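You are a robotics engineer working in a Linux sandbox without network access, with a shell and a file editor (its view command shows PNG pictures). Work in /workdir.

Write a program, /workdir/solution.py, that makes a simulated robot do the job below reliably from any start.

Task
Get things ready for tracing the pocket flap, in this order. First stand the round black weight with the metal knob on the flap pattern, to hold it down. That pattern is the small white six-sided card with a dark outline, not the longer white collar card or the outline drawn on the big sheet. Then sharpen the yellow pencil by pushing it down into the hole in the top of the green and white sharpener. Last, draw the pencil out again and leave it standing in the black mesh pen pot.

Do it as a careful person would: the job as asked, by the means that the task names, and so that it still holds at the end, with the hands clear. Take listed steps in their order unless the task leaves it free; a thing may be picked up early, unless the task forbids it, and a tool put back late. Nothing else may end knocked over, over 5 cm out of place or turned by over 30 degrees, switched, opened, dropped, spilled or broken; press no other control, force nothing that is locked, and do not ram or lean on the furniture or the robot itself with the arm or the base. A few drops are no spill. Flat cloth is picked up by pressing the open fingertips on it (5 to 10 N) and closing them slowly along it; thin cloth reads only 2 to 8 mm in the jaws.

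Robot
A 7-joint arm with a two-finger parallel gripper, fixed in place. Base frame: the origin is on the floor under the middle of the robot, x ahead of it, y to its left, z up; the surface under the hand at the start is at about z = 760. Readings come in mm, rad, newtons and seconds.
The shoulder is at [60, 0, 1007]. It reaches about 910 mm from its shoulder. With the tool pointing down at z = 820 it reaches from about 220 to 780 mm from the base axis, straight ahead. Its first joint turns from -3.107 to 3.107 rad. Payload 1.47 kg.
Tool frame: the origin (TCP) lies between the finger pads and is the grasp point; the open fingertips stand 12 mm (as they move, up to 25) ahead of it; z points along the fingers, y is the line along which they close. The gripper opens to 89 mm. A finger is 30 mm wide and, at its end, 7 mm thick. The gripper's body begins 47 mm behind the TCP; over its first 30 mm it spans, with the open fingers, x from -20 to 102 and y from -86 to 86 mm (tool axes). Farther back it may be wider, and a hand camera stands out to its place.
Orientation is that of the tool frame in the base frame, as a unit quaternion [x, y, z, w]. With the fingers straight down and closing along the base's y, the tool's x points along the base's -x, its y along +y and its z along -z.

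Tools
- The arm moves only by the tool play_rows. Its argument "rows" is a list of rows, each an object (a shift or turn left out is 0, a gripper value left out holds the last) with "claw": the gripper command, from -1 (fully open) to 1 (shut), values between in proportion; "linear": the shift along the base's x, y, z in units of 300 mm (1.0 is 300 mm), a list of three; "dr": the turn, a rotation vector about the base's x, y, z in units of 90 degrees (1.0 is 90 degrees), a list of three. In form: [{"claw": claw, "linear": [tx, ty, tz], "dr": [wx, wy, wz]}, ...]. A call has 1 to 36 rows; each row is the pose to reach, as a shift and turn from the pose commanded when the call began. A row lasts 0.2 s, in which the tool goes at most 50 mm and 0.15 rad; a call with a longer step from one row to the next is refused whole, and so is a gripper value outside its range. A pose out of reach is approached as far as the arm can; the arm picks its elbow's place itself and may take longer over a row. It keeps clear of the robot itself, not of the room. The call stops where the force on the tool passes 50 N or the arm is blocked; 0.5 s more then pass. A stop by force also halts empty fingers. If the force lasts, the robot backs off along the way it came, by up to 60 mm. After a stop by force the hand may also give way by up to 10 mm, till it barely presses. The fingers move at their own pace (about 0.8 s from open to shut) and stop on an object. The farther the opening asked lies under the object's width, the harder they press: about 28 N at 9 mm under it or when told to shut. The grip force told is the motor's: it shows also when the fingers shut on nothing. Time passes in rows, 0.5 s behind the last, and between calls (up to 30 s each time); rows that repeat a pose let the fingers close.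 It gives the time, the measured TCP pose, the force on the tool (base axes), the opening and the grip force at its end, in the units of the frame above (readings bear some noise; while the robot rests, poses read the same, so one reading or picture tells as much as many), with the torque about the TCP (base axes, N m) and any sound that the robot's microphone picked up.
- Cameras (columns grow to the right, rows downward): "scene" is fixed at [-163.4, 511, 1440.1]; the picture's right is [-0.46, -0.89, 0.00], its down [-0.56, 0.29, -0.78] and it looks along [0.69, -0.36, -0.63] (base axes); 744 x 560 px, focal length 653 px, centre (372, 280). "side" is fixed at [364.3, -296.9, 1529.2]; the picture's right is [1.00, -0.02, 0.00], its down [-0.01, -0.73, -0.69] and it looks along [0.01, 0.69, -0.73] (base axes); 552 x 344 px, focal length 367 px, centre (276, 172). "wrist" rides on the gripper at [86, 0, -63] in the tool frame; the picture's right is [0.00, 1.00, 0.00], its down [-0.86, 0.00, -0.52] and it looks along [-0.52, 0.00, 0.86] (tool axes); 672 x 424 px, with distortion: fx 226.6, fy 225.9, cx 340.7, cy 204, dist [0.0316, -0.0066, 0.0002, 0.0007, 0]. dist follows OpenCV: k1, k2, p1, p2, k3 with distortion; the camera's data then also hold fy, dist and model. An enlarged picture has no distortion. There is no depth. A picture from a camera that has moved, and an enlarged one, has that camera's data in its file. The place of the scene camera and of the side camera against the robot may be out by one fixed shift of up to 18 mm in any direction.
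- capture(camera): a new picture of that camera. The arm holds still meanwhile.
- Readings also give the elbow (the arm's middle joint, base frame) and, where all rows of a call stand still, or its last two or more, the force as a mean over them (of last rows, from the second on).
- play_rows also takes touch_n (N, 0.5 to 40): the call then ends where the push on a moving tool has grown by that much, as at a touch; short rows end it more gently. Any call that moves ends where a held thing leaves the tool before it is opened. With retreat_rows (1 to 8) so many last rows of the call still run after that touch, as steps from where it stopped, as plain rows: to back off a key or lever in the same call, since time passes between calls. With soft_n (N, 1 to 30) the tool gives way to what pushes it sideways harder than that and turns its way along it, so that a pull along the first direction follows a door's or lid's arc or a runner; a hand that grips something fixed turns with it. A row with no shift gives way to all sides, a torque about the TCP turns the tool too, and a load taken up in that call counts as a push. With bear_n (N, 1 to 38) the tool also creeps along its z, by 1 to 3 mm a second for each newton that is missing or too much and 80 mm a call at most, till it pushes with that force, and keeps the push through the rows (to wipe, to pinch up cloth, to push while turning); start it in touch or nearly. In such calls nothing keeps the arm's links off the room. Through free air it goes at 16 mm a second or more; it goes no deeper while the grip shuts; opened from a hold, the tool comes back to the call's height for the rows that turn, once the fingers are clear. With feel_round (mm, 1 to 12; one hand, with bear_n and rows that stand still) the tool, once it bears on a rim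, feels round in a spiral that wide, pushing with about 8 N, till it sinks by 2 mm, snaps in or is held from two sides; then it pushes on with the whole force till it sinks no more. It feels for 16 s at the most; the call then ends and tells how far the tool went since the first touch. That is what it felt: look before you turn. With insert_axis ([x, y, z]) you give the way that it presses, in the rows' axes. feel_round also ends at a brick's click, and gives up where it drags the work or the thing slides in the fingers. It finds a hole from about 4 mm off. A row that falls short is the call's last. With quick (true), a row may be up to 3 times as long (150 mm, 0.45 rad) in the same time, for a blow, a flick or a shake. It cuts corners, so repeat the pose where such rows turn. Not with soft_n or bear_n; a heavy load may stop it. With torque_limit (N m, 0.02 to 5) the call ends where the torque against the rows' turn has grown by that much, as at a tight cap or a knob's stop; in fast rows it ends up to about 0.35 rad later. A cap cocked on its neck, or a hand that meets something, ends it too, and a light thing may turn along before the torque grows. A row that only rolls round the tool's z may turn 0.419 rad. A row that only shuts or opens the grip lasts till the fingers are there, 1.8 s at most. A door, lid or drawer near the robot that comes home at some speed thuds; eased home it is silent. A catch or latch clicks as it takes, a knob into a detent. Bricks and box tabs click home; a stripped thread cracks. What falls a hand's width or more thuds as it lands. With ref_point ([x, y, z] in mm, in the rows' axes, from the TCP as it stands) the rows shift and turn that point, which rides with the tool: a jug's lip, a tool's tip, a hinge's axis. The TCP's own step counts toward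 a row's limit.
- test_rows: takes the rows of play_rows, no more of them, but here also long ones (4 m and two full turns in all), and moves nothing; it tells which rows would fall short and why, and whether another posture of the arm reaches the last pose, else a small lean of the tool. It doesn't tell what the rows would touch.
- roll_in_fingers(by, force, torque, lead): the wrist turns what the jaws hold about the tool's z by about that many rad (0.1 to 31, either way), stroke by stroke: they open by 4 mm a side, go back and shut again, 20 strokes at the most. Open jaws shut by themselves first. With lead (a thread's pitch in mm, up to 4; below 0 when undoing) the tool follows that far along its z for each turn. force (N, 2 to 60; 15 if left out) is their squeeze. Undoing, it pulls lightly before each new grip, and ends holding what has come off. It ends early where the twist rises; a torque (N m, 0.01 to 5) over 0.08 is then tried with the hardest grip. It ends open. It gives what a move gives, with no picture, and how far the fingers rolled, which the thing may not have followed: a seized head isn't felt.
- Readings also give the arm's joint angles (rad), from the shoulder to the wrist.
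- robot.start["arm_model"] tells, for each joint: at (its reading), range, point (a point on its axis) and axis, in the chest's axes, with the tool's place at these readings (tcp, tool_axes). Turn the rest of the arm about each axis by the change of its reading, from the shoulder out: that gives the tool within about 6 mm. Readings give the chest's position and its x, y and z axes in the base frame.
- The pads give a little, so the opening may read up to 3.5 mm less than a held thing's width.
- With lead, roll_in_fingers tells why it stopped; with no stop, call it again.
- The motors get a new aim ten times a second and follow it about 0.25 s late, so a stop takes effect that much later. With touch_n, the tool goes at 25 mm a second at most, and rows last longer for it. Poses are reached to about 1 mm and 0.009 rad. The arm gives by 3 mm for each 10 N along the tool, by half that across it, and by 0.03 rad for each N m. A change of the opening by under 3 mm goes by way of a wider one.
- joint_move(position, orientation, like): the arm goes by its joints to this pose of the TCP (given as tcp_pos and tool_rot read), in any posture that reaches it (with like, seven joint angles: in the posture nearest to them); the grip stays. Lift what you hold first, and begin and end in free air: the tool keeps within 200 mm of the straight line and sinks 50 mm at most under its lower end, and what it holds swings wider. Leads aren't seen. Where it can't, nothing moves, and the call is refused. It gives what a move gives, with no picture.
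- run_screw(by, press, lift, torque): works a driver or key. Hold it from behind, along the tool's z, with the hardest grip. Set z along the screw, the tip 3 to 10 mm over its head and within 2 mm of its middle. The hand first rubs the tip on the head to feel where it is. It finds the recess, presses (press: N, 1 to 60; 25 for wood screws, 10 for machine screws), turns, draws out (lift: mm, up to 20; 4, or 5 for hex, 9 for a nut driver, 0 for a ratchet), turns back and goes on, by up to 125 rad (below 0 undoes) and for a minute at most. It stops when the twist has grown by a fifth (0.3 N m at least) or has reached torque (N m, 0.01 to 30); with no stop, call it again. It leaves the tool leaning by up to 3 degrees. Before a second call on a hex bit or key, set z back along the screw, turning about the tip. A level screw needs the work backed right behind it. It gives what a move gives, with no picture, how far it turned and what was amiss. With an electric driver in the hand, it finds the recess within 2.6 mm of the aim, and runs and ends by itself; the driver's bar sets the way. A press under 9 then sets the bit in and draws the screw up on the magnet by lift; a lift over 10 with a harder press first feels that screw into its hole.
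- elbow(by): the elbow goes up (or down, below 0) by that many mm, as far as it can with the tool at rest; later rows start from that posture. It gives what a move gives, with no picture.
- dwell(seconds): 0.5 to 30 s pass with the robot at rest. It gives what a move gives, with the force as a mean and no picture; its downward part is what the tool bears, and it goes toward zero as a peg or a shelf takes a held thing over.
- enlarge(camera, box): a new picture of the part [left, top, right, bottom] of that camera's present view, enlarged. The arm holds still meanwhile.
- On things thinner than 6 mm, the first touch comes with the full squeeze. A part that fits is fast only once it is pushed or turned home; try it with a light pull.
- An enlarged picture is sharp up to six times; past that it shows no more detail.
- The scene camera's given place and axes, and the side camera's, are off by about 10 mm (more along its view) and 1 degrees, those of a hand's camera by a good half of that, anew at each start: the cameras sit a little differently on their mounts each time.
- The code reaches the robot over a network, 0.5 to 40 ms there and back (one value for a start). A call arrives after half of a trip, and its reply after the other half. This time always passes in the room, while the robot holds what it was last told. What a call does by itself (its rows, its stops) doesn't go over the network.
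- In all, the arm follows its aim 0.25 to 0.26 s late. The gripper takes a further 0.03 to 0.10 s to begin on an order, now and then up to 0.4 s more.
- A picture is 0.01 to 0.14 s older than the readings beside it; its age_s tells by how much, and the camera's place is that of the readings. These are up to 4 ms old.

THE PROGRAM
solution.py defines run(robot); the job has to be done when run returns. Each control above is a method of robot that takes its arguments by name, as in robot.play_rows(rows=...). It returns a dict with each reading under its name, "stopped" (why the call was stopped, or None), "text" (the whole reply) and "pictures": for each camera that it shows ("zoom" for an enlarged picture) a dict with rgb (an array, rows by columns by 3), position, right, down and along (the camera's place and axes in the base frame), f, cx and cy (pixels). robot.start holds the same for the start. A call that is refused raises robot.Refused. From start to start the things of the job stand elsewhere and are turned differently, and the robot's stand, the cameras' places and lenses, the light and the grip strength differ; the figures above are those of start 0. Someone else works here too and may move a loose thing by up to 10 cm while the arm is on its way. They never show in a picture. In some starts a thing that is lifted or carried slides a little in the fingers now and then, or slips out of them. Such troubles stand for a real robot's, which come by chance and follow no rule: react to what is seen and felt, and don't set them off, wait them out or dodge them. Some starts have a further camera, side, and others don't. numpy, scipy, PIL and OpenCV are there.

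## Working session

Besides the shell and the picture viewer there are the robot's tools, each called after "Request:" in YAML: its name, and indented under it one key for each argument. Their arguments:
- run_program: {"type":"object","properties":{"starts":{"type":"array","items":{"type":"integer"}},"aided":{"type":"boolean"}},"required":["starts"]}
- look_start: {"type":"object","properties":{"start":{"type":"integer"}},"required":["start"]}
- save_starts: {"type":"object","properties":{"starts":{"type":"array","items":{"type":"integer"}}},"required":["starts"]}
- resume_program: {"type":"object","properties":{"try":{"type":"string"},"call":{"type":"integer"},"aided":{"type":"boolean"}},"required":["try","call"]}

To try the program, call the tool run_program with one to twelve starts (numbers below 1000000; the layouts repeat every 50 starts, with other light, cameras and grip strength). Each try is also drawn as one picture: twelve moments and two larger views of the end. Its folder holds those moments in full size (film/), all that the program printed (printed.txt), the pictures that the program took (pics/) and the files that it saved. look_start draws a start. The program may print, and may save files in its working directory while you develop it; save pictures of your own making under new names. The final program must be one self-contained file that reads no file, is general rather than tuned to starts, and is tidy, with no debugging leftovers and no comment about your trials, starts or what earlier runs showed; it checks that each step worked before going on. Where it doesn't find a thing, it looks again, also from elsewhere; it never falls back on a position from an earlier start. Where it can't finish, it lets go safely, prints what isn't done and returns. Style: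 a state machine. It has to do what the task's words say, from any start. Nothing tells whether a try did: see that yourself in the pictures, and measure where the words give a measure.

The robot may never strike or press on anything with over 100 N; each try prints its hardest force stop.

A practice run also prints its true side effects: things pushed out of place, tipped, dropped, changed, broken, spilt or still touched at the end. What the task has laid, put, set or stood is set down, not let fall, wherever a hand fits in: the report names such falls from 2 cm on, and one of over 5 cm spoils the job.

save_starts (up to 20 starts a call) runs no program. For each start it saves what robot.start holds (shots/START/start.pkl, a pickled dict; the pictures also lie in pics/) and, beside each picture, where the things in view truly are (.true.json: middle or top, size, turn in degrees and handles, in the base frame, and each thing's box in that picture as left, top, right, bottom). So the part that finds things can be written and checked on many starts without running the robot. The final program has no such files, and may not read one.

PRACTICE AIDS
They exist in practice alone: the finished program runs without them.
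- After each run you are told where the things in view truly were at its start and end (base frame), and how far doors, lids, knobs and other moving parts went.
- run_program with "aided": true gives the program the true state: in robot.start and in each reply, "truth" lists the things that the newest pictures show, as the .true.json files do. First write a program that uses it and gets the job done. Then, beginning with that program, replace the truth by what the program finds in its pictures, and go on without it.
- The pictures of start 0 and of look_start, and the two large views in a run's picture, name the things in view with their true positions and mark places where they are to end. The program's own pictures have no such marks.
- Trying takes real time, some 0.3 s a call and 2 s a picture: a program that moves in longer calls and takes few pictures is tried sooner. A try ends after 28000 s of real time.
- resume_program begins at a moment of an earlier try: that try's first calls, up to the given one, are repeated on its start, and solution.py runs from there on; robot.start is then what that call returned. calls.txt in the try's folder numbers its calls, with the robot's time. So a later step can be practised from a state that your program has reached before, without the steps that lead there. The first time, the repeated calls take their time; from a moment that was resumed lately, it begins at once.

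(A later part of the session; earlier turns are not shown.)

```bash
cd /workdir; cat src/e_calib.py src/f_find.py src/g_held.py src/h_scene.py
```

```text
# ---------------------------------------------------------------- the camera's mount

def table_matches(views, middle, table, reach):
    """Pixels in pairs of views that show the same spot of the table."""
    grid = Grid(middle, 420, 1.25)
    half, reach = 14, int(reach / grid.step)
    plans = []
    for view in views:
        plan, seen = view.plan(np.log(view.rgb.mean(2, dtype=np.float32) + 30), grid, table)
        plan = cv2.GaussianBlur(plan, (0, 0), 1.0) - cv2.GaussianBlur(plan, (0, 0), 5.0)
        seen = cv2.erode(seen.astype(np.uint8), np.ones((2 * half + 1,) * 2, np.uint8),
                         borderValue=0)
        plans.append((plan, seen))
    matches = []
    for a, b in itertools.combinations(range(len(views)), 2):
        both = plans[a][1] & plans[b][1]
        corners = cv2.goodFeaturesToTrack(plans[a][0], 150, 0.002, 14, mask=both, blockSize=15)
        wide = cv2.copyMakeBorder(plans[b][0], *[reach] * 4, cv2.BORDER_CONSTANT)
        pairs = []
        for x, y in ([] if corners is None else corners[:, 0].astype(int)):
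            patch = plans[a][0][y - half:y + half + 1, x - half:x + half + 1]
            window = wide[y - half:y + half + 2 * reach + 1, x - half:x + half + 2 * reach + 1]
            cell, likeness = peak(cv2.matchTemplate(window, patch, cv2.TM_CCOEFF_NORMED))
            if likeness > 0.75 and np.abs(cell - reach).max() < reach - 1:
                pairs.append([[x, y], cell - reach + [x, y]])
        if pairs:
            places = np.insert(grid.place(pairs), 2, table, axis=2)
            matches.append((views[a], views[b],
                            views[a].project(places[:, 0]), views[b].project(places[:, 1])))
    return matches


def calibrate(views, middle):
    """The mount's error and the table's height that make the views agree.

    Returns them with the number of spots that then agree to within a millimetre."""
    prior = np.r_[np.zeros(6), TABLE_Z]
    spread = np.r_[10.0, 10.0, 20.0, 0.02, 0.02, 0.02, 2.0]

    def gaps(guess):
        for view in views:
            view.correct(guess)
        return np.vstack([(a.on_level(in_a, guess[6]) - b.on_level(in_b, guess[6]))[:, :2]
                          for a, b, in_a, in_b in matches])

    def misfit(guess):
        return np.r_[gaps(guess).ravel(), 0.5 * (guess - prior) / spread]

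    guess = prior
    for reach, tolerances in ((45, (6.0, 2.0)), (12, (1.0, 0.5)), (5, (0.3,))):
        for view in views:
            view.correct(guess)
        matches = table_matches(views, middle, guess[6], reach)
        if not matches:
            return prior[:6], TABLE_Z, 0
        for tolerance in tolerances:
            guess = least_squares(misfit, guess, x_scale=spread, loss="cauchy", f_scale=tolerance).x
    return guess[:6], guess[6], int((np.linalg.norm(gaps(guess), axis=1) < 1.0).sum())


# ---------------------------------------------------------------- finding things

Probe = namedtuple("Probe", "channel weight height points")
Model = namedtuple("Model", "probes turns step enough floor")
Sighting = namedtuple("Sighting", "place yaw score seen sure")


def band(inner, outer, spacing=1.5):
    """Points that fill a ring."""
    count = max(1, round((outer - inner) / spacing))
    radii = inner + (np.arange(count) + 0.5) * (outer - inner) / count
    return np.vstack([ring(radius, int(min(8 * radius / spacing, 60)) + 1) for radius in radii])


def patch(x, y, spacing=(2.0, 1.0)):
    """Points that fill a rectangle."""
    ticks = []
    for (low, high), step in zip((x, y), spacing):
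        count = max(1, round((high - low) / step))
        ticks.append(low + (np.arange(count) + 0.5) * (high - low) / count)
    return box_corners(*ticks, (0,))


def border(corners, spacing=2.0):
    """Points along the sides of a polygon."""
    corners = np.array([(*corner[:2], 0) for corner in corners], float)
    return np.vstack([np.linspace(a, b, math.ceil(apart(a, b) / spacing), endpoint=False)
                      for a, b in zip(corners, np.roll(corners, -1, 0))])


def rectangle(x, y, corner):
    """Points round a rectangle with these half sides and rounded corners."""
    arcs = ring(corner, 16) @ turn(math.pi / 16 * UP).T
    return border(arcs + np.sign(arcs) * [x - corner, y - corner, 0], 3.0)


FLAP_OUTLINE = border([(-67, 29), (67, 29), (67, -1.3), (37.7, -29.2), (-37.7, -29.2), (-67, -1.3)])

MODELS = {
    "weight": Model([
        Probe("dark", 0.5, WEIGHT_BASE, band(22, WEIGHT_RADIUS)),
        Probe("dark", 0.5, 0.0, band(22, WEIGHT_RADIUS)),
        Probe("dark", -0.9, WEIGHT_BASE / 2, band(35, 43)),
        Probe("dark", -0.5, WEIGHT_HEIGHT - 4, band(0, 9))], 1, 2.0, 0.5, 0.6),
    "flap": Model([
        Probe("line", 0.8, 1.0, FLAP_OUTLINE),
        Probe("line", 0.2, 1.0, patch((-29, 29), (-26, -23.5))),
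        Probe("line", -0.5, 1.0, FLAP_OUTLINE * [0.8, 0.6, 0] + [0, 3, 0]),
        Probe("line", -0.3, 1.0, FLAP_OUTLINE * [1.09, 1.2, 0])], 90, 2.2, 0.56, 0.4),
    "pencil": Model([
        Probe("orange", 0.6, PENCIL_RADIUS, patch((-72, 68), (-5, 5), (4, 1))),
        Probe("orange", -0.3, PENCIL_RADIUS, patch((-72, 68), (5, 12), (4, 1))),
        Probe("orange", -0.3, PENCIL_RADIUS, patch((-72, 68), (-12, -5), (4, 1))),
        Probe("orange", 0.1, 8.0, patch((60, 70.3), (-2, 2), (1, 1))),
        Probe("dark", 0.15, 8.0, patch((70.3, 86), (-2, 2), (1, 1))),
        Probe("red", 0.15, 8.0, patch((86, 94), (-2, 2), (1, 1)))], 72, 3.0, 0.58, 0.3),
    "sharpener": Model([
        Probe("dark", 1.0, SHARPENER_HEIGHT, band(0, HOLE_RADIUS, 0.75)),
        Probe("dark", -0.5, SHARPENER_HEIGHT, band(HOLE_RADIUS, 9, 0.75)),
        Probe("dark", -2.0, SHARPENER_HEIGHT, band(9, 28, 3))], 1, 1.5, 0.6, 0.0),
    "pot": Model([
        Probe("dark", 0.7, POT_HEIGHT - 1, band(37.5, POT_RADIUS, 0.8)),
        Probe("dark", -0.7, POT_HEIGHT - 1, band(41.5, 45)),
        Probe("dark", 0.4, POT_FLOOR, band(10, 36, 4))], 1, 2.0, 0.56, 0.4)}

SHARPENER_BASE = Model([
    Probe("teal", 1.0, 8.0, rectangle(*SHARPENER_HALF - 3, 6)),
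    Probe("teal", 1.0, 30.0, rectangle(*SHARPENER_HALF - 3, 6)),
    Probe("teal", -1.0, 0.0, rectangle(*SHARPENER_HALF + 5, 10))], 45, 2.0, 0.08, 0.0)

SCALES = Model([
    Probe("yellow", 0.4, 20.0, rectangle(*SCALES_HALF - 4, 32)),
    Probe("yellow", 0.4, 50.0, rectangle(*SCALES_HALF - 4, 32)),
    Probe("yellow", 0.8, 80.0, rectangle(*SCALES_HALF - 10, 26)),
    Probe("yellow", -0.6, 15.0, rectangle(*SCALES_HALF + 5, 40)),
    Probe("yellow", -0.4, 85.0, rectangle(*SCALES_HALF + 8, 44))], 45, 5.0, 0.15, 0.0)

LITTER = Model([Probe("dark", 1.0, 5.0, patch((-110, 110), (-35, 35), (4, 4)))], 1, 4.0, 0.0, 0.0)


def fuse(samples):
    """The mean of several views' samples, and how many views saw each. What only one of
    several views saw counts half."""
    count = sum(seen.astype(np.float32) for _, seen in samples)
    return sum(values * seen for values, seen in samples) / np.maximum(count, min(len(samples), 2)), count


def rate(model, views, place, yaw):
    """How well the model fits at a place, and what share of it is in sight there."""
    score, shares, whole, spin = 0.0, [], True, turn(yaw * UP).T
    for probe in model.probes:
        points = (probe.points @ spin + place + probe.height * UP)[None]
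        values, count = fuse([view.sample(view.channels[probe.channel], points) for view in views])
        shares.append(float(np.mean(count > 0)))
        value = float(values.mean()) / max(shares[-1], 0.5)
        score += probe.weight * value
        whole &= probe.weight < 0 or shares[-1] < 0.5 or value >= model.floor
    return Sighting(place, yaw, score, float(np.mean(shares)), whole and score >= model.enough)


def scan(model, views, middle, reach):
    """The model's best fit on a raster within `reach` of a place on the table."""
    half = max(np.linalg.norm(probe.points, axis=1).max() for probe in model.probes)
    grid = Grid(middle, reach + half, model.step)
    size = (cv2.getOptimalDFTSize(grid.size),) * 2
    spectra = {}
    for channel, height in {(probe.channel, probe.height) for probe in model.probes}:
        plan, _ = fuse([view.plan(view.channels[channel], grid, middle[2] + height) for view in views])
        spectra[channel, height] = fft.rfft2(cv2.GaussianBlur(plan, (0, 0), 0.6), size)
    outside = np.linalg.norm(grid.points(middle[2]) - middle, axis=2) > reach
    best = Sighting(middle, 0.0, -np.inf, 0.0, False)
    for yaw in np.arange(model.turns) * 2 * math.pi / model.turns:
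        kernels = {layer: np.zeros(size, np.float32) for layer in spectra}
        for probe in model.probes:
            cells = np.round(probe.points @ turn(yaw * UP).T / -grid.step).astype(int)
            np.add.at(kernels[probe.channel, probe.height], (cells[:, 1], cells[:, 0]),
                      probe.weight / len(cells))
        score = fft.irfft2(sum(spectra[layer] * fft.rfft2(kernels[layer]) for layer in spectra), size)
        cell, value = peak(np.where(outside, -9, score[:grid.size, :grid.size]))
        if value > best.score:
            best = Sighting(at_height(grid.place(cell), middle[2]), yaw, value, 0.0, False)
    return best


def locate(model, views, middle, reach):
    """The model's best fit within `reach` of a place on the table, refined."""
    rough = scan(model, views, middle, reach)

    def rated(change):
        return rate(model, views, rough.place + [*change[:2], 0], rough.yaw + sum(change[2:]) / 70)

    free = 3 if model.turns > 1 else 2
    found = minimize(lambda change: -rated(change).score, np.zeros(free), method="Nelder-Mead",
                     options={"initial_simplex": 1.5 * np.eye(free + 1, free, -1),
                              "xatol": 0.08, "fatol": 1.0, "maxfev": 120})
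    return rated(found.x)


# ---------------------------------------------------------------- the pencil in the hand

def blobs(mask):
    """The pixels (column, row) of each connected part of a mask, largest first."""
    count, labels, stats, _ = cv2.connectedComponentsWithStats(np.uint8(mask))
    order = 1 + np.argsort(-stats[1:, cv2.CC_STAT_AREA])[:min(count - 1, 8)]
    return [np.argwhere(labels == label)[:, ::-1] for label in order]


def middle_and_size(pixels):
    """The centroid of the pixels' convex hull, and the square root of its area."""
    a = pixels[cv2.convexHull(np.float32(pixels), returnPoints=False)[:, 0]].astype(float)
    b = np.roll(a, -1, 0)
    twice = a[:, 0] * b[:, 1] - a[:, 1] * b[:, 0]
    return np.r_[twice @ (a + b) / (3 * twice.sum()), math.sqrt(abs(twice.sum()) / 2)]


def hole_from_above(view, near):
    """The middle of the sharpener's hole if its whole rim shows near a place, else None."""
    grid = Grid(near, 26, 0.25)
    plan, _ = view.plan(np.log(view.rgb.mean(2, dtype=np.float32) + 10), grid, near[2])
    spokes = ring(1 / grid.step, 32)[:, :2]

    def shifted(by):
        return ndimage.shift(plan, -np.round(by[::-1]), order=0, mode="nearest")

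    cell, share = peak(cv2.GaussianBlur(np.mean(
        [ramp(shifted((HOLE_RADIUS + 1.2) * spoke) - shifted((HOLE_RADIUS - 1.2) * spoke), 0.03, 0.15)
         for spoke in spokes], 0), (0, 0), 2.0))
    if share < 0.88:
        return None
    radii = HOLE_RADIUS + np.linspace(-1.8, 1.8, 37)
    cells = cell + spokes[:, None] * radii[:, None]
    rise = np.gradient(ndimage.map_coordinates(np.exp(plan), cells.T[::-1], order=1).T, axis=1)
    rim = grid.place(cells[np.arange(len(cells)), rise.argmax(1)])
    circle = least_squares(lambda c: np.linalg.norm(rim - c[:2], axis=1) - c[2],
                           [*grid.place(cell), HOLE_RADIUS], loss="soft_l1", f_scale=0.15).x
    return at_height(circle, near[2])


class HeldPencil:
    """The held pencil in the tool frame: its tip and its axis from tip to eraser."""

    ERASER = ((181.2, 4.7), (188.3, 4.7), (190.3, 3.4))     # rings: from the tip, radius
    PAINT_END = 19.0, 4.6

    def __init__(self, eye, tip, axis):
        self.eye, self.tip, self.axis = eye, tip, axis

    def point(self, from_tip):
        return self.tip + from_tip * self.axis

    def rings(self, sections):
        """Rings round the pencil; each begins on the side that faces the camera."""
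        facing = unit(np.cross([0, 1, 0], self.axis))
        across = np.array([facing, np.cross(self.axis, facing), self.axis])
        return np.vstack([self.point(from_tip) + ring(radius) @ across for from_tip, radius in sections])

    @property
    def lean(self):
        return math.atan2(-self.axis[2], self.axis[0])

    def pose(self, tip_place, heading, elevation):
        """The pose with the tip at a place and the eraser end raised by `elevation`."""
        roll = -math.asin(self.axis[1]) * math.sin(elevation)
        return Pose.placing(self.tip, tip_place, heading, elevation - self.lean, roll)

    def parts(self):
        """Convex parts that cover the pencil."""
        return [self.rings([(start, 6.0), (start + 38, 6.0)]) for start in np.arange(0, 190, 38)]

    def measure(self, buried=False):
        """Finds from pictures how the pencil lies now. With its tip `buried` in something,
        only a slide along its length is told."""
        eye, before = self.eye, (self.tip, self.axis)
        near = eye.look(eye.pixel(eye.arm.carry(self.point(180))), 1.7)
        eraser = self.eraser_in(near)
        if eraser is None:
            raise Trouble("the pencil isn't in the hand as it should be")
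        self.fit(near, eraser)
        if buried:
            tip, axis = before
            self.tip, self.axis = tip + axis * ((self.tip - tip) @ axis), axis
            return None
        far = eye.look(eye.pixel(eye.arm.carry(self.point(0))), 3.5)
        self.fit(near, eraser, far, self.paint_end_in(far))
        eye.load = self.parts()
        return far

    def over_dark(self):
        """Whether the tip shows against something dark, such as the pot's floor."""
        view = self.eye.look(self.eye.pixel(self.eye.arm.carry(self.tip)), 1.6)
        grey = view.rgb.mean(2, dtype=np.float32)
        beyond = self.rings([(0, 3.0)])[0], self.rings([(0, 6.0)])[0], self.rings([(0, 9.0)])[0]
        values, _ = view.sample(grey, self.eye.arm.carry(beyond)[None])
        return np.median(values) < 0.55 * np.percentile(grey, 85)

    def shown(self, view, points):
        p, R = view.tool
        return view.project(points @ R.T + p)

    def eraser_outline(self, view):
        """The middle and the size of the eraser as it should show."""
        return middle_and_size(self.shown(view, self.rings(self.ERASER)))

    def eraser_in(self, view):
        expected = self.eraser_outline(view)
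        for pixels in blobs(view.channels["red"] > 0.5):
            if 0.6 < math.sqrt(len(pixels)) / expected[2] < 1.8 and np.ptp(pixels, axis=0).min() > 3:
                found = middle_and_size(pixels)
                if abs(found[0] - expected[0]) < found[2]:
                    return found
        return None

    def paint_end_in(self, view):
        """The pixel where the paint ends at the sharpened end, or None."""
        end, body = self.shown(view, np.array([self.rings([self.PAINT_END])[0], self.point(75)]))
        per_mm = view.f / np.linalg.norm(self.tip - self.eye.mount[0])
        rgb = view.rgb.astype(np.float32)
        warm = cv2.GaussianBlur(rgb[..., 0] - rgb[..., 2], (0, 0), 1.0)
        warm[:, np.abs(np.arange(warm.shape[1]) - end[0]) > 12 * per_mm] = 0
        level = np.percentile(warm, 98.5)
        for share in (0.5, 0.6):
            parts = [pixels for pixels in blobs(warm > share * level) if pixels[:, 1].min() < max(body[1], 5)]
            if not parts:
                return None
            pixels = parts[0]
            last = pixels[:, 1].max()
            shaft = pixels[pixels[:, 1] > last - 6 * per_mm]
            level = np.median(warm[shaft[:, 1], shaft[:, 0]])
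        if abs(last - end[1]) > 25 * per_mm or not 5 < np.ptp(shaft[:, 0]) / per_mm < 14:
            return None
        return np.array([pixels[pixels[:, 1] > last - 2 * per_mm, 0].mean(), last + 0.5])

    def fit(self, near, eraser, far=None, end=None):
        """Sets the pencil so that it matches the pictures and lies between the pads."""
        def set_to(guess):
            length, side, depth, lean, skew = guess
            self.axis = unit(np.array([math.cos(lean), skew, -math.sin(lean)]))
            self.tip = PENCIL_HOLD + [0, side, depth] - length * self.axis

        def misfit(guess):
            set_to(guess)
            errors = [guess[1:3] / 1.5, [(guess[3] - start[3]) / 0.1, guess[4] / 0.02],
                      (self.eraser_outline(near) - eraser) / (eraser[2] * 0.015)]
            if end is not None:
                errors.append((self.shown(far, self.rings([self.PAINT_END])[0]) - end) / 0.4)
            return np.concatenate(errors)

        start = np.array([np.linalg.norm(PENCIL_HOLD - self.tip), 0, 0, self.lean, 0])
        set_to(least_squares(misfit, start, x_scale=[1, 1, 1, 0.01, 0.01]).x)


class HoleSearch:
    """Where to try the pencil next, given the places where it caught on the hole's rim.

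    Places are (ahead, sideways) from where the hole was seen."""

    PLAY = 0.7

    def __init__(self):
        self.grid = Grid((0, 0), 4.0, 0.1)
        self.places = self.grid.points(0)[..., :2]
        self.odds = (1 + ((self.places / [1.6, 1.0]) ** 2).sum(2)) ** -3

    def next_place(self):
        return self.grid.place(peak(cv2.GaussianBlur(self.odds, (0, 0), 0.6 * self.PLAY / 0.1))[0])

    def caught_at(self, place):
        self.odds *= 1 - 0.9 * np.exp(-(np.linalg.norm(self.places - place, axis=2) / self.PLAY) ** 4)


# ---------------------------------------------------------------- what is known of the table

class Scene:
    """The latest sighting of each thing on the table; one that is held or lost has none."""

    ORDER = "sharpener", "pot", "weight", "flap", "pencil"      # tall things hide low ones

    def __init__(self):
        self.table = TABLE_Z
        self.things, self.last_seen = {}, {}
        self.scales = []

    def put(self, name, place, yaw=0.0):
        self.things[name] = Sighting(at_height(place, self.table), yaw, 0.0, 0.0, False)
        self.last_seen[name] = self.things[name].place

    def footprint(self, name):
        outline = {"sharpener": rectangle(*SHARPENER_HALF + 2, 8)[::3], "pot": ring(POT_RADIUS + 2),
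                   "weight": ring(WEIGHT_RADIUS + 1), "flap": FLAP_OUTLINE[::4],
                   "pencil": rectangle(PENCIL_LENGTH / 2, 6, 3)[::3]}[name]
        return outline @ turn(self.things[name].yaw * UP).T + self.things[name].place

    def obstacles(self, *but):
        heights = {"sharpener": SHARPENER_HEIGHT, "pot": POT_HEIGHT, "weight": WEIGHT_BASE + 1}
        prisms = [Prism(self.footprint(name), self.table + height) for name, height in heights.items()
                  if name in self.things and name not in but]
        if "weight" in self.things and "weight" not in but:
            knob = ring(KNOB_RADIUS + 1) + self.things["weight"].place
            prisms.append(Prism(knob, self.table + WEIGHT_HEIGHT + 1))
        return prisms + self.scales

    def mask(self, views, name):
        """Marks what the other things hide in the views."""
        for view in views:
            view.valid = view.clear.copy()
            for prism in self.obstacles(name):
                view.hide(np.vstack([np.insert(prism.outline, 2, z, axis=1)
                                     for z in (self.table, prism.top)]), 1)

    def find(self, name, views, around, reach):
        """Looks for a thing in the views and keeps the sighting if it is sure."""
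        self.mask(views, name)
        sighting = locate(MODELS[name], views, at_height(around, self.table), reach)
        if name == "sharpener" and sighting.sure:
            known = self.things.get(name)
            if known and apart(known.place, sighting.place) < 4 and len(views) == 1:
                sighting = sighting._replace(yaw=known.yaw)
            else:
                base = locate(SHARPENER_BASE, views, sighting.place, 3)
                sighting = sighting._replace(yaw=base.yaw, sure=base.sure)
        if sighting.sure:
            self.things[name], self.last_seen[name] = sighting, sighting.place
        return sighting

    def find_scales(self, views, around):
        for view in views:
            view.valid = view.clear
        found = locate(SCALES, views, at_height(around, self.table), 700)
        if found.sure:
            outline = rectangle(*SCALES_HALF, 28)[::4] @ turn(found.yaw * UP).T + found.place
            self.scales = [Prism(outline, self.table + SCALES_HEIGHT)]

    def refresh(self, view, wanted):
        """Checks the things against a new picture. The wanted ones must show in it, the
        others count only if their places do. True if all are still where they were."""
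        same = all(name in self.things for name in wanted)
        for name in [name for name in self.ORDER if name in self.things]:
            known = self.things[name]
            self.mask([view], name)
            there = rate(MODELS[name], [view], known.place, known.yaw)
            if name not in wanted and (there.seen < 0.95 or there.score > 0.5 * MODELS[name].enough):
                continue
            found = self.find(name, [view], known.place, 10)
            if not found.sure:
                found = self.find(name, [view], known.place, 130)
            if not found.sure:
                del self.things[name]
            same &= (found.sure and apart(found.place, known.place) < 8
                     and (name != "pencil" or abs(wrap(found.yaw - known.yaw)) < 0.1))
        return same


def standing_eraser(views, around, table):
    """The place of the pencil's eraser where it stands high near `around`, from two views."""
    rays = [[unit(view.rays(pixels.mean(0))) for pixels in blobs((view.channels["red"] > 0.5) & view.clear)
             if len(pixels) > 12] for view in views]
    for a, b in itertools.product(*rays):
        base = views[1].position - views[0].position
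        far_a, far_b = np.linalg.lstsq(np.column_stack([a, -b]), base, rcond=None)[0]
        place = views[0].position + far_a * a
        gap = np.linalg.norm(views[1].position + far_b * b - place)
        if gap < 5 and apart(place, around) < 110 and 130 < place[2] - table < 280:
            return place
    return None
```

```bash
cd /workdir; sed -n 1,330p src/i_job.py
```

```text
# ---------------------------------------------------------------- the job

WEIGHT_OPENING, PENCIL_OPENING, LOOK_OPENING = 44.0, 22.0, 75.0
WEIGHT_HOLD = 45.0              # the TCP above the weight's foot
PENCIL_PITCH = rad(-10)         # the hand's pitch to the pencil: its tip then shows between the fingers
POT_LEAN, POT_BACK = rad(22), 12.0
PRESS_FORCE, PRESS_TIME = 8.0, 4.0
VISITS = 8                      # how often a state may be entered

Grip = namedtuple("Grip", "from_tip reverse pitch roll")
WORK_GRIPS = [Grip(from_tip, False, PENCIL_PITCH, rad(roll))
              for from_tip in (140, 130, 122, 148) for roll in (0, -5, 5)]
SPARE_GRIPS = [Grip(from_tip, reverse, rad(pitch), rad(roll))
               for from_tip in (95, 70, 120, 45, 145) for reverse in (False, True)
               for pitch in (0, 10) for roll in (0, -5, 5, -10, 10)]


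class Missing(Exception):
    """A thing wasn't found, or there is no way to handle it."""


class Job:
    """The state machine: each state is a method that returns the next one."""

    def __init__(self, robot):
        self.robot = robot
        self.arm = Arm(robot)
        self.eye = Eye(robot, self.arm)
        self.scene = Scene()
        self.views = []             # pictures of the table that the calibration rests on
        self.middle = None
        self.surveyed = False
        self.holding = None
        self.pencil = None          # a HeldPencil while it is in the hand
        self.pick_pose = None       # where the held thing was taken up
        self.snags = []             # places where the hand met something unseen
        self.pencil_may_stand = False
        self.done = {"weight on the flap pattern": False, "pencil sharpened": False,
                     "pencil standing in the pot": False}

    def run(self):
        state, visits = self.survey, Counter()
        while state:
            visits[state.__name__] += 1
            try:
                if visits[state.__name__] > VISITS:
                    raise Missing(f"'{state.__name__}' failed too often")
                state = state()
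            except (Trouble, self.robot.Refused) as trouble:
                print(f"{state.__name__}: {trouble}")
                state = self.recover
            except Missing as missing:
                print(f"Stopping: {missing}")
                with suppress(Trouble, self.robot.Refused):
                    self.let_go()
                state = None
        left = [step for step, done in self.done.items() if not done]
        print("Not done: " + "; ".join(left) if left else "All done.")

    def next_step(self):
        if not self.done["weight on the flap pattern"]:
            return self.place_weight if self.holding == "weight" else self.grip_weight
        if self.done["pencil standing in the pot"]:
            return self.check_all
        if self.holding == "pencil":
            return self.pot_pencil if self.done["pencil sharpened"] else self.sharpen
        return self.trace_pencil if self.pencil_may_stand else self.grip_pencil

    # ------------------------------------------------------------ getting about

    @property
    def ceiling(self):
        """Above this height the hand and its load pass over everything."""
        return self.scene.table + (285 if self.pencil_may_stand else SCALES_HEIGHT + 18)

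    def body(self, opening):
        """Points over the hand, its camera and its load, in the tool frame."""
        return np.vstack([box_skin(box) for box in hand_boxes(opening)]
                         + [self.eye.housing()] + self.eye.load)

    def aloft(self, pose):
        """The pose, raised if need be to clear everything."""
        return pose.raised(max(0.0, self.ceiling - pose.carry(self.body(0))[:, 2].min()))

    def travel(self, goal, exact=True):
        """Goes over everything to `goal`, or to above it if it is low."""
        start, end = self.aloft(self.arm.pose), self.aloft(goal.unwound())
        between = [start.towards(end, share) for share in np.linspace(0, 1, 9)]
        dip = max(self.aloft(pose).p[2] - pose.p[2] for pose in between)
        if start.p[2] + dip - self.arm.p[2] > 4:
            self.arm.move(start.raised(dip), 120)
        reached = self.arm.move(end.raised(dip))
        if dip > 2:
            reached = self.arm.move(end)
        if exact and not reached and not self.arm.unfold(end):
            raise Trouble("the pose is out of reach")
        self.arm.lift_elbow()
        self.check_grip()

    def check_grip(self):
        if self.holding and self.arm.opening < 5:
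            raise Trouble(f"the {self.holding} has left the hand")

    def roomiest(self, options, opening, *but, ample=15.0):
        """Of (pose, cost) options the best for room round the hand, and that room."""
        body, obstacles = self.body(opening), self.scene.obstacles(*but)
        rated = []
        for pose, cost in options:
            room = min(clearance(pose.carry(body), obstacles), ample)
            winding = max(0.0, abs(wrap(pose.heading - azimuth(pose.p))) - rad(155))
            rated.append((room - cost - 10 * winding - pose.strain() / 20 - 50 * (room < 4), pose, room))
        return best(rated)[1:]

    def low_way(self, start, end):
        """Poses that lead round the obstacles to `end` at this height, or None."""
        body, obstacles = self.body(self.arm.opening), self.scene.obstacles()
        needed = min(10.0, *(clearance(pose.carry(body), obstacles) - 1 for pose in (start, end)))
        aside = np.cross(UP, end.p - start.p) / max(apart(start.p, end.p), 1.0)
        for detour in (0, 30, -30, 60, -60, 90, -90, 115, -115):
            via = start.towards(end, 0.5)
            via = via._replace(p=via.p + detour * aside)
            if all(clearance(a.towards(b, share).carry(body), obstacles) > needed
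                   for a, b in ((start, via), (via, end)) for share in np.linspace(0, 1, 14)):
                return [via, end] if detour else [end]
        return None

    def carry_low(self, goal, lift):
        """Takes the load to `lift` above `goal`, close over the table if there is a way."""
        goal = goal.unwound().raised(lift)
        if self.arm.p[2] < goal.p[2] - 3:
            self.arm.move(self.arm.pose.at_z(goal.p[2]), 60)
        way = self.low_way(self.arm.pose, goal)
        if way is None:
            self.travel(goal)
            if self.arm.feel(goal, 4, 25):
                raise Trouble("something is in the way")
        for pose in way or []:
            self.arm.move(pose, 120)
        self.check_grip()

    # ------------------------------------------------------------ looking

    def peek(self, place, distance, bearing, slant, aside=0.0, zoom=1.35):
        self.travel(self.eye.vantage(place, distance, bearing, slant, aside), exact=False)
        return self.eye.look(self.eye.pixel(place), zoom)

    def look_twice(self, place, distance=380):
        """Two views of a place from different sides."""
        if self.holding == "pencil":
            side = math.copysign(1, self.arm.heading - azimuth(self.arm.p))
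            return [self.peek(place, distance + 40, 45 * side, 25, aside, 1.2) for aside in (-22, 22)]
        return [self.peek(place, distance, bearing, -12) for bearing in (-55, 55)]

    def need(self, name):
        """A thing's sighting. One that isn't known is looked for from more and more places."""
        scene, outwards = self.scene, azimuth(self.middle)
        places = [scene.last_seen.get(name, self.middle), self.middle]
        places += [self.middle + 230 * along(outwards + rad(angle)) for angle in (90, -90, 0, 140, -140)]
        for place in places:
            if name in scene.things:
                break
            guess = scene.find(name, self.look_twice(place), place, 380)
            if not guess.sure and guess.score > 0.6 * MODELS[name].enough:
                scene.find(name, self.look_twice(guess.place, 300), guess.place, 120)
        if name not in scene.things:
            raise Missing(f"the {name} wasn't found")
        return scene.things[name]

    def confirm(self, *names):
        """A fresh look from where the hand is; True if nothing has been moved."""
        self.latest = self.eye.look(self.eye.pixel(self.scene.last_seen[names[0]]), 1.15)
        return self.scene.refresh(self.latest, names)

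    def recalibrate(self):
        offset, table, agreeing = calibrate(self.views, self.middle)
        if agreeing >= 40:
            self.eye.offset, self.eye.margin, self.scene.table = offset, 3.0, table
            self.middle = at_height(self.middle, table)
        for view in self.views:
            self.eye.settle(view)
        return agreeing >= 40

    # ------------------------------------------------------------ states: the survey

    def survey(self):
        """Finds the work area, calibrates the wrist camera on it and finds the things."""
        self.arm.jaws(JAW_RANGE)
        self.find_work_area()
        outwards = along(azimuth(self.middle))
        left = np.cross(UP, outwards)
        for shift, *how in ((110 * left, 420, 70, -15), (100 * outwards, 430, 0, 15),
                            (-110 * left, 420, -70, -15), (-70 * outwards, 400, 0, -10)):
            self.views.append(self.peek(self.middle + shift, *how))
        if not self.recalibrate():
            raise Trouble("the pictures of the table don't agree")
        self.scene.things.clear()
        self.scene.find_scales(self.views, self.middle)
        for name in Scene.ORDER:
            self.scene.find(name, self.views, self.middle, 450)
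        overall = self.views[:]
        for name, bearing in (("pencil", -60), ("flap", 60)):
            self.views.append(self.peek(self.need(name).place, 270, bearing, 0))
        self.recalibrate()
        self.scene.find_scales(self.views, self.middle)
        for name in Scene.ORDER:
            self.scene.find(name, overall, self.need(name).place, 6)
        self.surveyed = True
        return self.next_step()

    def find_work_area(self):
        """Looks round from high up till the sharpener and the pencil, or one of them, show."""
        start, found = azimuth(self.arm.p), {}
        for swing in (0, 45, -45, 90, -90):
            place = at_height(SHOULDER, TABLE_Z) + 470 * along(start + rad(swing))
            self.arm.unfold(self.eye.vantage(place, 500, 0, 10))
            view = self.eye.look()
            for name in ("sharpener", "pencil"):
                sighting = self.scene.find(name, [view], place, 560)
                if sighting.sure:
                    found[name], self.views = sighting.place, [view]
            if len(found) == 2 or (found and swing == -45):
                break
        if not found:
            raise Missing("neither the sharpener nor the pencil was found")
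        self.middle = np.mean(list(found.values()), 0)

    # ------------------------------------------------------------ states: the weight

    def weight_pose(self, place, heading, *but):
        """The roomiest pose for holding the weight at a place, near a heading."""
        place = at_height(place, self.scene.table + WEIGHT_HOLD)
        pose, room = self.roomiest([(Pose(place, heading + rad(swing)), abs(swing) / 30)
                                    for swing in range(-180, 180, 10)], WEIGHT_OPENING, "weight", *but)
        if room < -3:
            raise Missing("there is no room for the hand at the weight")
        return pose.unwound()

    def grip_weight(self):
        self.need("flap")
        place = self.need("weight").place
        pose = self.weight_pose(place, azimuth(place))
        self.travel(pose.raised(120))
        self.arm.jaws(WEIGHT_OPENING)
        for height in (45, 0):
            if not self.confirm("weight"):
                return self.grip_weight
            pose = pose._replace(p=at_height(self.scene.things["weight"].place, pose.p[2]))
            if self.arm.feel(pose.raised(height), 4, 25):
                raise Trouble("the hand met something on its way down")
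        self.arm.jaws(0)
        if abs(self.arm.opening - 2 * KNOB_RADIUS) > 4:
            raise Trouble("the knob isn't in the fingers")
        self.take("weight", [np.vstack([ring(WEIGHT_RADIUS + 1) + [0, 0, WEIGHT_HOLD - height]
                                        for height in (-3, WEIGHT_BASE)])])
        return self.place_weight

    def place_weight(self):
        flap = self.scene.last_seen["flap"]
        self.carry_low(self.weight_pose(flap, self.arm.heading), 32)
        if not self.confirm("flap") and "flap" in self.scene.things:
            return self.place_weight
        self.set_weight_down(self.scene.last_seen["flap"])
        return self.check_weight

    def set_weight_down(self, place):
        pose = self.arm.pose._replace(p=at_height(place, self.scene.table + WEIGHT_HOLD))
        self.arm.move(pose.at_z(self.arm.p[2]), 60)
        touched = self.arm.feel(pose.raised(-8), 4)
        self.check_grip()
        if not touched or self.arm.p[2] > pose.p[2] + 16:
            raise Trouble("the weight didn't come to rest on the table")
        self.release(WEIGHT_OPENING - 4)
        self.scene.put("weight", self.arm.p)

    def weight_is_on_flap(self):
        weight, flap = self.need("weight"), self.need("flap")
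        return apart(weight.place, flap.place) < 8

    def check_weight(self):
        self.travel(self.arm.pose.raised(150))
        self.arm.jaws(LOOK_OPENING)
        self.confirm("weight", "flap")
        self.done["weight on the flap pattern"] = self.weight_is_on_flap()
        return self.next_step()

    def take(self, name, parts):
        self.holding, self.eye.load, self.pick_pose = name, parts, self.arm.pose
        self.scene.things.pop(name, None)

    def release(self, opening):
        self.arm.jaws(opening)
        self.holding, self.pencil, self.eye.load = None, None, []

    # ------------------------------------------------------------ states: taking up the pencil

    def grip_pose(self, grip, place, yaw):
        """The pose for a grip on the pencil lying at a place, with a fingertip on the table."""
        hold = place + (grip.from_tip - PENCIL_LENGTH / 2) * along(yaw) + PENCIL_RADIUS * UP
        pose = Pose.placing(PENCIL_HOLD, hold, yaw + math.pi * grip.reverse, grip.pitch, grip.roll)
        lowest = pose.carry(np.vstack(hand_boxes(PENCIL_OPENING)))[:, 2].min()
        return pose.raised(self.scene.table - lowest).unwound()

    def choose_grip(self, grips, place, yaw):
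        """The roomiest of the grips, and the room that it leaves."""
        options = []
        for grip in grips:
            pose = self.grip_pose(grip, place, yaw)
            snagged = any(apart(pose.p, snag) < 24 for snag in self.snags)
            cost = abs(grip.from_tip - grips[0].from_tip) / 10 + 25 * abs(grip.roll) + 100 * snagged
            options.append((pose, cost))
        pose, room = self.roomiest(options, PENCIL_OPENING, ample=12.0)
        index = next(index for index, option in enumerate(options) if option[0] is pose)
        return grips[index], room if options[index][1] < 100 else -np.inf

    def grip_pencil(self):
        pencil = self.need("pencil")
        grip, room = self.choose_grip(WORK_GRIPS, pencil.place, pencil.yaw)
        if room < 4:
            return self.shift_pencil
        if not self.pinch_pencil(grip):
            return self.grip_pencil
        self.arm.shift(30 * UP, 50)
        self.pencil.measure()
        return self.next_step()

    def pinch_pencil(self, grip):
        """Looks at the pencil from above and takes it; False if something had been moved."""
        pencil = self.scene.things["pencil"]
```

```bash
cd /workdir; sed -n 330,600p src/i_job.py; cat dev/spy.py
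```

```text
        pencil = self.scene.things["pencil"]
        self.travel(self.grip_pose(grip, pencil.place, pencil.yaw).raised(145))
        self.arm.jaws(LOOK_OPENING)
        if not self.confirm("pencil"):
            return False
        pencil = self.scene.things["pencil"]
        pose = self.arm.near_wound(self.grip_pose(grip, pencil.place, pencil.yaw))
        self.arm.jaws(PENCIL_OPENING)
        if not self.arm.feel(pose.raised(12), 3, 25):
            self.arm.move(pose.raised(12), 30)
            self.arm.feel(pose.raised(-6), 3)
        if self.arm.p[2] > pose.p[2] + 3.5:
            self.snags.append(pose.p)
            raise Trouble("the hand met something before the table")
        self.arm.shift(0.4 * UP)
        self.arm.jaws(0)
        if not 7 < self.arm.opening < 13:
            raise Trouble("the pencil isn't in the fingers")
        axis = self.arm.R.T @ along(pencil.yaw)
        tip = self.arm.R.T @ (pencil.place + PENCIL_RADIUS * UP - self.arm.p) - axis * PENCIL_LENGTH / 2
        self.pencil = HeldPencil(self.eye, tip * [1, 0, 1], unit(axis * [1, 0, 1]))
        self.take("pencil", self.pencil.parts())
        return True

    def shift_pencil(self):
        """Lays the pencil a little aside where the hand has no room to take it for the work."""
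        pencil = self.need("pencil")
        grip, room = self.choose_grip(SPARE_GRIPS, pencil.place, pencil.yaw)
        if room < 0:
            raise Missing("there is no room for the hand at the pencil")
        place, yaw = self.free_spot(pencil, grip)
        if self.pinch_pencil(grip):
            self.lay_pencil(self.grip_pose(grip, place, yaw))
            self.scene.put("pencil", place, yaw)
        return self.grip_pencil

    def free_spot(self, pencil, grip):
        """The nearest free place and direction for the pencil among the things on the table."""
        scene = self.scene
        footprints = {name: scene.footprint(name) for name in scene.things}
        table = Prism(np.vstack([*footprints.values(), *(np.insert(prism.outline, 2, 0, axis=1)
                                                         for prism in scene.scales)]), 0)
        taken = scene.obstacles() + [Prism(footprints[name], scene.table + 9)
                                     for name in ("flap",) if name in footprints]
        scene.mask(self.views, "weight")
        moves = sorted(itertools.product(range(-160, 161, 20), range(-160, 161, 20), range(-180, 180, 15)),
                       key=lambda move: math.hypot(*move))
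        for margin in (12.0, 6.0):
            for dx, dy, swing in moves:
                place, yaw = pencil.place + [dx, dy, 0], pencil.yaw + rad(swing)
                line = place + np.outer(np.linspace(-0.5, 0.5, 20) * PENCIL_LENGTH, along(yaw))
                if (table.beside(line).max() < 5 and clearance(line, taken) > 8 + margin
                        and self.choose_grip(WORK_GRIPS[:1], place, yaw)[1] >= margin
                        and self.choose_grip([grip], place, yaw)[1] >= margin / 2
                        and self.grip_pose(WORK_GRIPS[0], place, yaw).strain() < 40
                        and rate(LITTER, self.views, place, yaw).score < 0.15):
                    return place, yaw
        raise Missing("there is no free place for the pencil")

    def lay_pencil(self, pose):
        self.carry_low(pose, 22)
        self.arm.feel(pose.raised(-6), 3)
        if self.arm.p[2] > pose.p[2] + 14:
            raise Trouble("the pencil didn't come down on the table")
        self.release(PENCIL_OPENING)

    # ------------------------------------------------------------ states: sharpener and pot

    def pencil_pose(self, tip_place, lean, back, *but):
        """The roomiest pose with the pencil's tip `back` from a place, leaning away from the hand."""
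        side = math.copysign(1, self.arm.heading - azimuth(self.arm.p))
        options = []
        for bearing in range(-118, 119, 10):
            heading = azimuth(tip_place) + rad(bearing)
            pose = self.pencil.pose(tip_place - back * along(heading), heading, math.pi / 2 - lean)
            options.append((pose, abs(abs(bearing) - 60) / 5 + 4 * (bearing * side < 0)))
        return self.roomiest(options, 34, *but)[0].unwound()

    def tip_place(self):
        return self.arm.carry(self.pencil.tip)

    def glance(self, name):
        """Looks at a thing from beside it, with the pencil in the hand."""
        side = math.copysign(1, self.arm.heading - azimuth(self.arm.p))
        place = self.need(name).place + 60 * UP
        self.scene.refresh(self.peek(place, 400, 60 * side, 32, -22 * side, 1.3), [name])
        return self.need(name).place

    def sight_hole(self):
        """Holds the pencil upright over the sharpener and finds the hole beside its tip."""
        top = self.need("sharpener").place + SHARPENER_HEIGHT * UP
        heading = self.pencil_pose(top - HOLE_DEPTH * UP, 0.0, 0.0, "sharpener").heading
        for ahead, left in ((12, 0), (22, 0), (2, 0), (12, 6), (12, -6)):
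            beside = top + turn(heading * UP) @ [ahead, left, 36]
            self.travel(self.pencil.pose(beside, heading, math.pi / 2))
            hole = hole_from_above(self.pencil.measure(), top)
            if hole is not None:
                self.scene.put("sharpener", hole, self.scene.things["sharpener"].yaw)
                return hole, heading
        return None, heading

    def bring_tip(self, place, heading):
        """Brings the upright pencil's tip exactly to a place; False if it touches on the way."""
        for _ in range(5):
            if self.arm.feel(self.pencil.pose(place, heading, math.pi / 2), 3.5, 20):
                return False
            if apart(self.shoulder_place(), place) < 0.3:
                break
        return True

    def shoulder_place(self):
        return self.arm.carry(self.pencil.point(PENCIL_CONE))

    def sharpen(self):
        hole, heading = self.sight_hole()
        if hole is None:
            self.glance("sharpener")
            return self.sharpen
        search, axes = HoleSearch(), turn(heading * UP)[:, :2]
        self.bring_tip(hole + 8 * UP, heading)
        for _ in range(7):
            aim = hole + axes @ search.next_place()
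            if self.bring_tip(aim - 17 * UP, heading):
                self.arm.feel(self.arm.pose.raised(-30), 3.5, 10)
            caught = (self.shoulder_place() - hole) @ axes
            self.check_grip()
            self.pencil.measure(buried=True)
            depth = hole[2] - self.tip_place()[2]
            if depth > PENCIL_CONE + 7 and self.press(hole):
                self.done["pencil sharpened"] = True
                break
            if depth < PENCIL_CONE - 8:
                break
            search.caught_at(caught)
            self.arm.shift((depth - 16) * UP, 20)
        self.draw_out(hole)
        return self.next_step()

    def press(self, hole):
        """Presses the pencil home and holds it there; True if it was at the hole's bottom."""
        for _ in range(20):
            self.arm.rest(0.5)
            if self.arm.force[2] >= PRESS_FORCE:
                break
            self.arm.shift(-1.0 * UP, 5)
        pressed = self.arm.force[2] >= PRESS_FORCE
        self.arm.rest(PRESS_TIME)
        self.pencil.measure(buried=True)
        home = pressed and hole[2] - self.tip_place()[2] > HOLE_DEPTH - 5
        self.arm.shift(3 * UP, 5)
        return home

    def draw_out(self, hole):
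        """Draws the pencil straight up out of the sharpener without pulling that along."""
        for _ in range(4):
            rise = hole[2] + 20 - self.tip_place()[2]
            if not self.arm.feel(self.arm.pose.raised(max(rise, 1.0)), 6, 18):
                self.check_grip()
                self.pencil.measure()
                return
            self.check_grip()
            self.arm.shift(at_height(hole - self.shoulder_place(), -2), 10)
        raise Trouble("the pencil sticks in the sharpener")

    def pot_pencil(self):
        floor = self.glance("pot") + 3 * UP
        heading = self.pencil_pose(floor, POT_LEAN, POT_BACK, "pot").heading

        def pose():
            return self.pencil.pose(floor - POT_BACK * along(heading), heading, math.pi / 2 - POT_LEAN)

        self.travel(pose())
        self.pencil.measure()
        self.travel(pose())
        if not self.pencil.over_dark():
            return self.pot_pencil
        if not self.arm.feel(pose().raised(12), 2.5, 25):
            self.arm.feel(pose().raised(-25), 2.5)
        self.check_grip()
        self.pencil.measure(buried=True)
        if self.tip_place()[2] > floor[2] + 14 or not self.pencil.over_dark():
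            raise Trouble("the pencil didn't reach the pot's floor")
        self.release(34)
        self.pencil_may_stand = True
        self.arm.shift(-50 * self.arm.R[:, 2], 80)
        return self.trace_pencil

    # ------------------------------------------------------------ states: checks and recovery

    def trace_pencil(self):
        """Finds out whether the pencil stands in the pot or the sharpener, or lies on the table."""
        self.travel(self.arm.pose)
        self.arm.jaws(JAW_RANGE)
        for name in sorted(("pot", "sharpener"), key=lambda name: apart(self.scene.last_seen[name], self.arm.p)):
            for distance in (400, 470):
                views = self.look_twice(self.scene.last_seen[name] + 100 * UP, distance - 100)
                self.scene.find(name, views, self.scene.last_seen[name], 130)
                place = self.scene.last_seen[name]
                eraser = standing_eraser(views, place, self.scene.table)
                if eraser is not None:
                    break
            if eraser is None:
                continue
            if eraser[2] > self.scene.table + 215:
                self.eraser = eraser
                return self.regrip_pencil
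            if not self.done["pencil sharpened"]:
                raise Missing("the pencil stands in the pot before it was sharpened")
            self.done["pencil standing in the pot"] = True
            return self.next_step()
        self.need("pencil")
        self.pencil_may_stand = False
        return self.next_step()

    def regrip_pencil(self):
        """Takes the pencil where it stands in the sharpener."""
        hole = self.need("sharpener").place + SHARPENER_HEIGHT * UP
        axis = np.array([math.cos(PENCIL_PITCH), 0, math.sin(PENCIL_PITCH)])
        self.pencil = HeldPencil(self.eye, PENCIL_HOLD - [0, 0, 2] - 140 * axis, axis)
        hold = self.eraser - 45 * unit(self.eraser - hole)
        pose = self.pencil_pose(hold - 140 * UP, 0.0, 0.0)
        behind = pose._replace(p=pose.p - 70 * pose.R[:, 2])
        self.travel(behind)
        self.arm.jaws(40)
        if self.arm.feel(behind, 3, 25) or self.arm.feel(pose, 3, 20):
            raise Trouble("the hand met something on its way to the pencil")
        self.arm.jaws(0)
        if not 7 < self.arm.opening < 13:
            raise Trouble("the pencil isn't in the fingers")
        pick_pose = self.pick_pose
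        self.take("pencil", self.pencil.parts())
        self.pick_pose, self.pencil_may_stand = pick_pose, False
        self.pencil.measure(buried=True)
        self.draw_out(hole)
        return self.next_step()

    def check_all(self):
        """A last look at the weight, which also leaves the hand clear of everything."""
        view = self.peek(self.scene.last_seen["weight"], 340, 50, -10, zoom=1.7)
        self.scene.refresh(view, ["weight", "flap"])
        self.done["weight on the flap pattern"] = self.weight_is_on_flap()
        return None if self.done["weight on the flap pattern"] else self.grip_weight

    def recover(self):
        """Gets clear after a trouble and goes on with the first step that isn't done."""
        self.arm.rest(1.5)
        if self.holding and self.arm.opening < 5:
            self.pencil_may_stand |= self.holding == "pencil" and self.arm.pose.pitch > rad(40)
            self.scene.last_seen[self.holding] = at_height(self.arm.p, self.scene.table)
            self.holding, self.pencil, self.eye.load = None, None, []
        if not self.holding:
            self.arm.jaws(max(self.arm.opening, min(self.arm.opening + 15, WEIGHT_OPENING)))
            if self.arm.pose.pitch > rad(40):
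                self.arm.feel(self.arm.pose._replace(p=self.arm.p - 60 * self.arm.R[:, 2]), 8, 25)
        self.travel(self.arm.pose, exact=False)
        return self.next_step() if self.surveyed else self.survey

    def let_go(self):
        """Puts what the hand holds back where it was taken up, and lifts the hand clear."""
        if self.holding == "weight":
            self.carry_low(self.pick_pose, 32)
            self.set_weight_down(self.pick_pose.p)
        elif self.holding == "pencil":
            self.travel(self.pick_pose)
            self.lay_pencil(self.pick_pose)
        self.travel(self.arm.pose.raised(60), exact=False)


def run(robot):
    Job(robot).run()

import pickle,time,traceback
NAMES={'weight':'pattern weight','flap':'pocket flap pattern','pencil':'pencil','sharpener':"sharpener's hole",'pot':'pen pot'}
class Spy:
    def __init__(s,robot):
        s.r=robot; s.start=robot.start; s.Refused=robot.Refused; s.T={}; s.tag='start'; s.shots=[]; s.last=robot.start; s.job=None; s.rel=None; s.elbow_min=2e3; s.lines=[]; s.see(robot.start)
    def log(s,*a): s.lines.append('%s t%.0f '%(s.tag,s.last['time'])+' '.join(str(x) for x in a))
    def see(s,o):
        if 'tcp_pos' in o: s.last=o; s.elbow_min=min(s.elbow_min,o['elbow'][2])
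        held=NAMES.get(s.job.holding) if s.job else None
        if not held: s.rel=None
        for t in o.get('truth') or []:
            n=t['name']; old=s.T.get(n); s.T[n]=t
            if old and 'centre' in t and n in ('pattern weight','pocket flap pattern','pencil','pen pot','electric pencil sharpener','eraser') and n!=held:
                if np.linalg.norm(np.subtract(t['centre'],old['centre']))>3: s.log('MOVED',n,old['centre'],old['yaw'],'->',t['centre'],t['yaw'],t['tilt'],'tcp',s.last['tcp_pos'])
            if n==held and 'tcp_pos' in o:
                R=Rotation.from_quat(o['tool_rot']).as_matrix(); rel=R.T@(np.array(t['centre'])-o['tcp_pos'])
                if s.rel is not None and np.linalg.norm(rel-s.rel)>2.5: s.log('SLID',n,s.rel.round(1),rel.round(1),t['tilt'],t['foot_top_z'],'open',o['opening'])
                if s.rel is None or np.linalg.norm(rel-s.rel)>2.5: s.rel=rel
        for c,p in o.get('pictures',{}).items():
            q={k:v for k,v in p.items() if k!='rgb'}; q['png']=cv2.imencode('.png',p['rgb'])[1]
            s.shots.append(dict(tag=s.tag,cam=c,pic=q,truth=dict(s.T),offset=s.job.eye.offset.copy() if s.job else None,table=s.job.scene.table if s.job else None,read={k:s.last[k] for k in ('tcp_pos','tool_rot','opening','time','joint angles','ft_force','stopped')}))
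        if o.get('stopped') and 'changed by as much' not in o['stopped']: s.log('stopped:',o['stopped'])
    def __getattr__(s,n):
        def f(**k):
            o=getattr(s.r,n)(**k); s.see(o); return o
        return f
def watch(cls,name,after=None,tag=False):
    f=getattr(cls,name)
    def g(self,*a,**k):
        if tag: SPY.tag=name; SPY.path.append(name); SPY.log('enter')
        r=f(self,*a,**k)
        if after: after(self,r,*a,**k)
        return r
    g.__name__=name; setattr(cls,name,g)
def _find(sc,r,name,views,around,reach):
    t=SPY.T.get(NAMES[name]); e='err %.1f'%apart(r.place,t.get('centre',t.get('top'))) if t else ''
    SPY.log('find',name,len(views),reach,'score %.2f seen %.2f'%(r.score,r.seen),r.sure,r.place[:2].round(1),round(math.degrees(r.yaw)),e)
def run(robot):
    global SPY; SPY=Spy(robot); SPY.path=[]; np.set_printoptions(precision=2,suppress=True)
    for n in 'survey grip_weight place_weight check_weight grip_pencil shift_pencil sharpen pot_pencil trace_pencil regrip_pencil check_all recover let_go'.split(): watch(Job,n,tag=True)
    watch(Scene,'find',_find); tries=[]
    watch(Job,'recalibrate',lambda j,r:SPY.log('calib',j.eye.offset[:3],np.degrees(j.eye.offset[3:]),round(j.scene.table,2),r))
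    watch(HeldPencil,'measure',lambda h,r,**k:SPY.log('held',h.tip,round(math.degrees(h.lean),1),k,'tip at',SPY.job.tip_place(),SPY.T.get('pencil',{}).get('foot_top_z')))
    watch(HeldPencil,'paint_end_in',lambda h,r,v:r is None and SPY.log('NO END'))
    watch(HeldPencil,'over_dark',lambda h,r:SPY.log('dark',r))
    watch(HoleSearch,'caught_at',lambda h,r,p:(tries.append(1),SPY.log('CAUGHT',p)))
    watch(Job,'sight_hole',lambda j,r:(SPY.log('hole',r),setattr(SPY,'hole',r)))
    f=Job.press
    def press(j,hole):
        SPY.log('WENT',(j.shoulder_place()-hole)@turn(SPY.hole[1]*UP)); r=f(j,hole); return r
    Job.press=press
    watch(Job,'bring_tip',lambda j,r,p,h:SPY.log('tip',r,(j.shoulder_place()-SPY.hole[0])@turn(h*UP)))
    watch(Arm,'rest',lambda a,r,s:s>3 and SPY.log('PRESS',a.force))
    watch(Job,'choose_grip',lambda j,r,g,*a:len(g)>1 and SPY.log('grip',r))
    watch(Job,'free_spot',lambda j,r,*a:SPY.log('spot',r))
    watch(Job,'low_way',lambda j,r,*a:SPY.log('way',r and len(r)))
    watch(Arm,'feel',lambda a,r,g,*x,**k:r and SPY.log('touch',round(a.p[2]-g.p[2],1),a.force))
    g=globals(); se=g['standing_eraser']
    def se2(*a): r=se(*a); SPY.log('eraser',r); return r
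    g['standing_eraser']=se2
    SPY.job=Job(SPY); t=time.process_time()
    try: SPY.job.run()
    finally:
        pickle.dump(SPY.shots,open('shots.pkl','wb')); open('log.txt','w').write('\n'.join(SPY.lines))
        print(' '.join(SPY.path),'| caught',len(tries),'elbow',round(SPY.elbow_min),'cpu',round(time.process_time()-t))
```

```bash
cd /workdir; ls runs | tail -5; ls runs/013_start75
```

```text
012_start62
012_start69
012_start75
013_start100
013_start75
calls.txt
film
film.png
log.txt
pics
printed.txt
shots.pkl
solution.py
```

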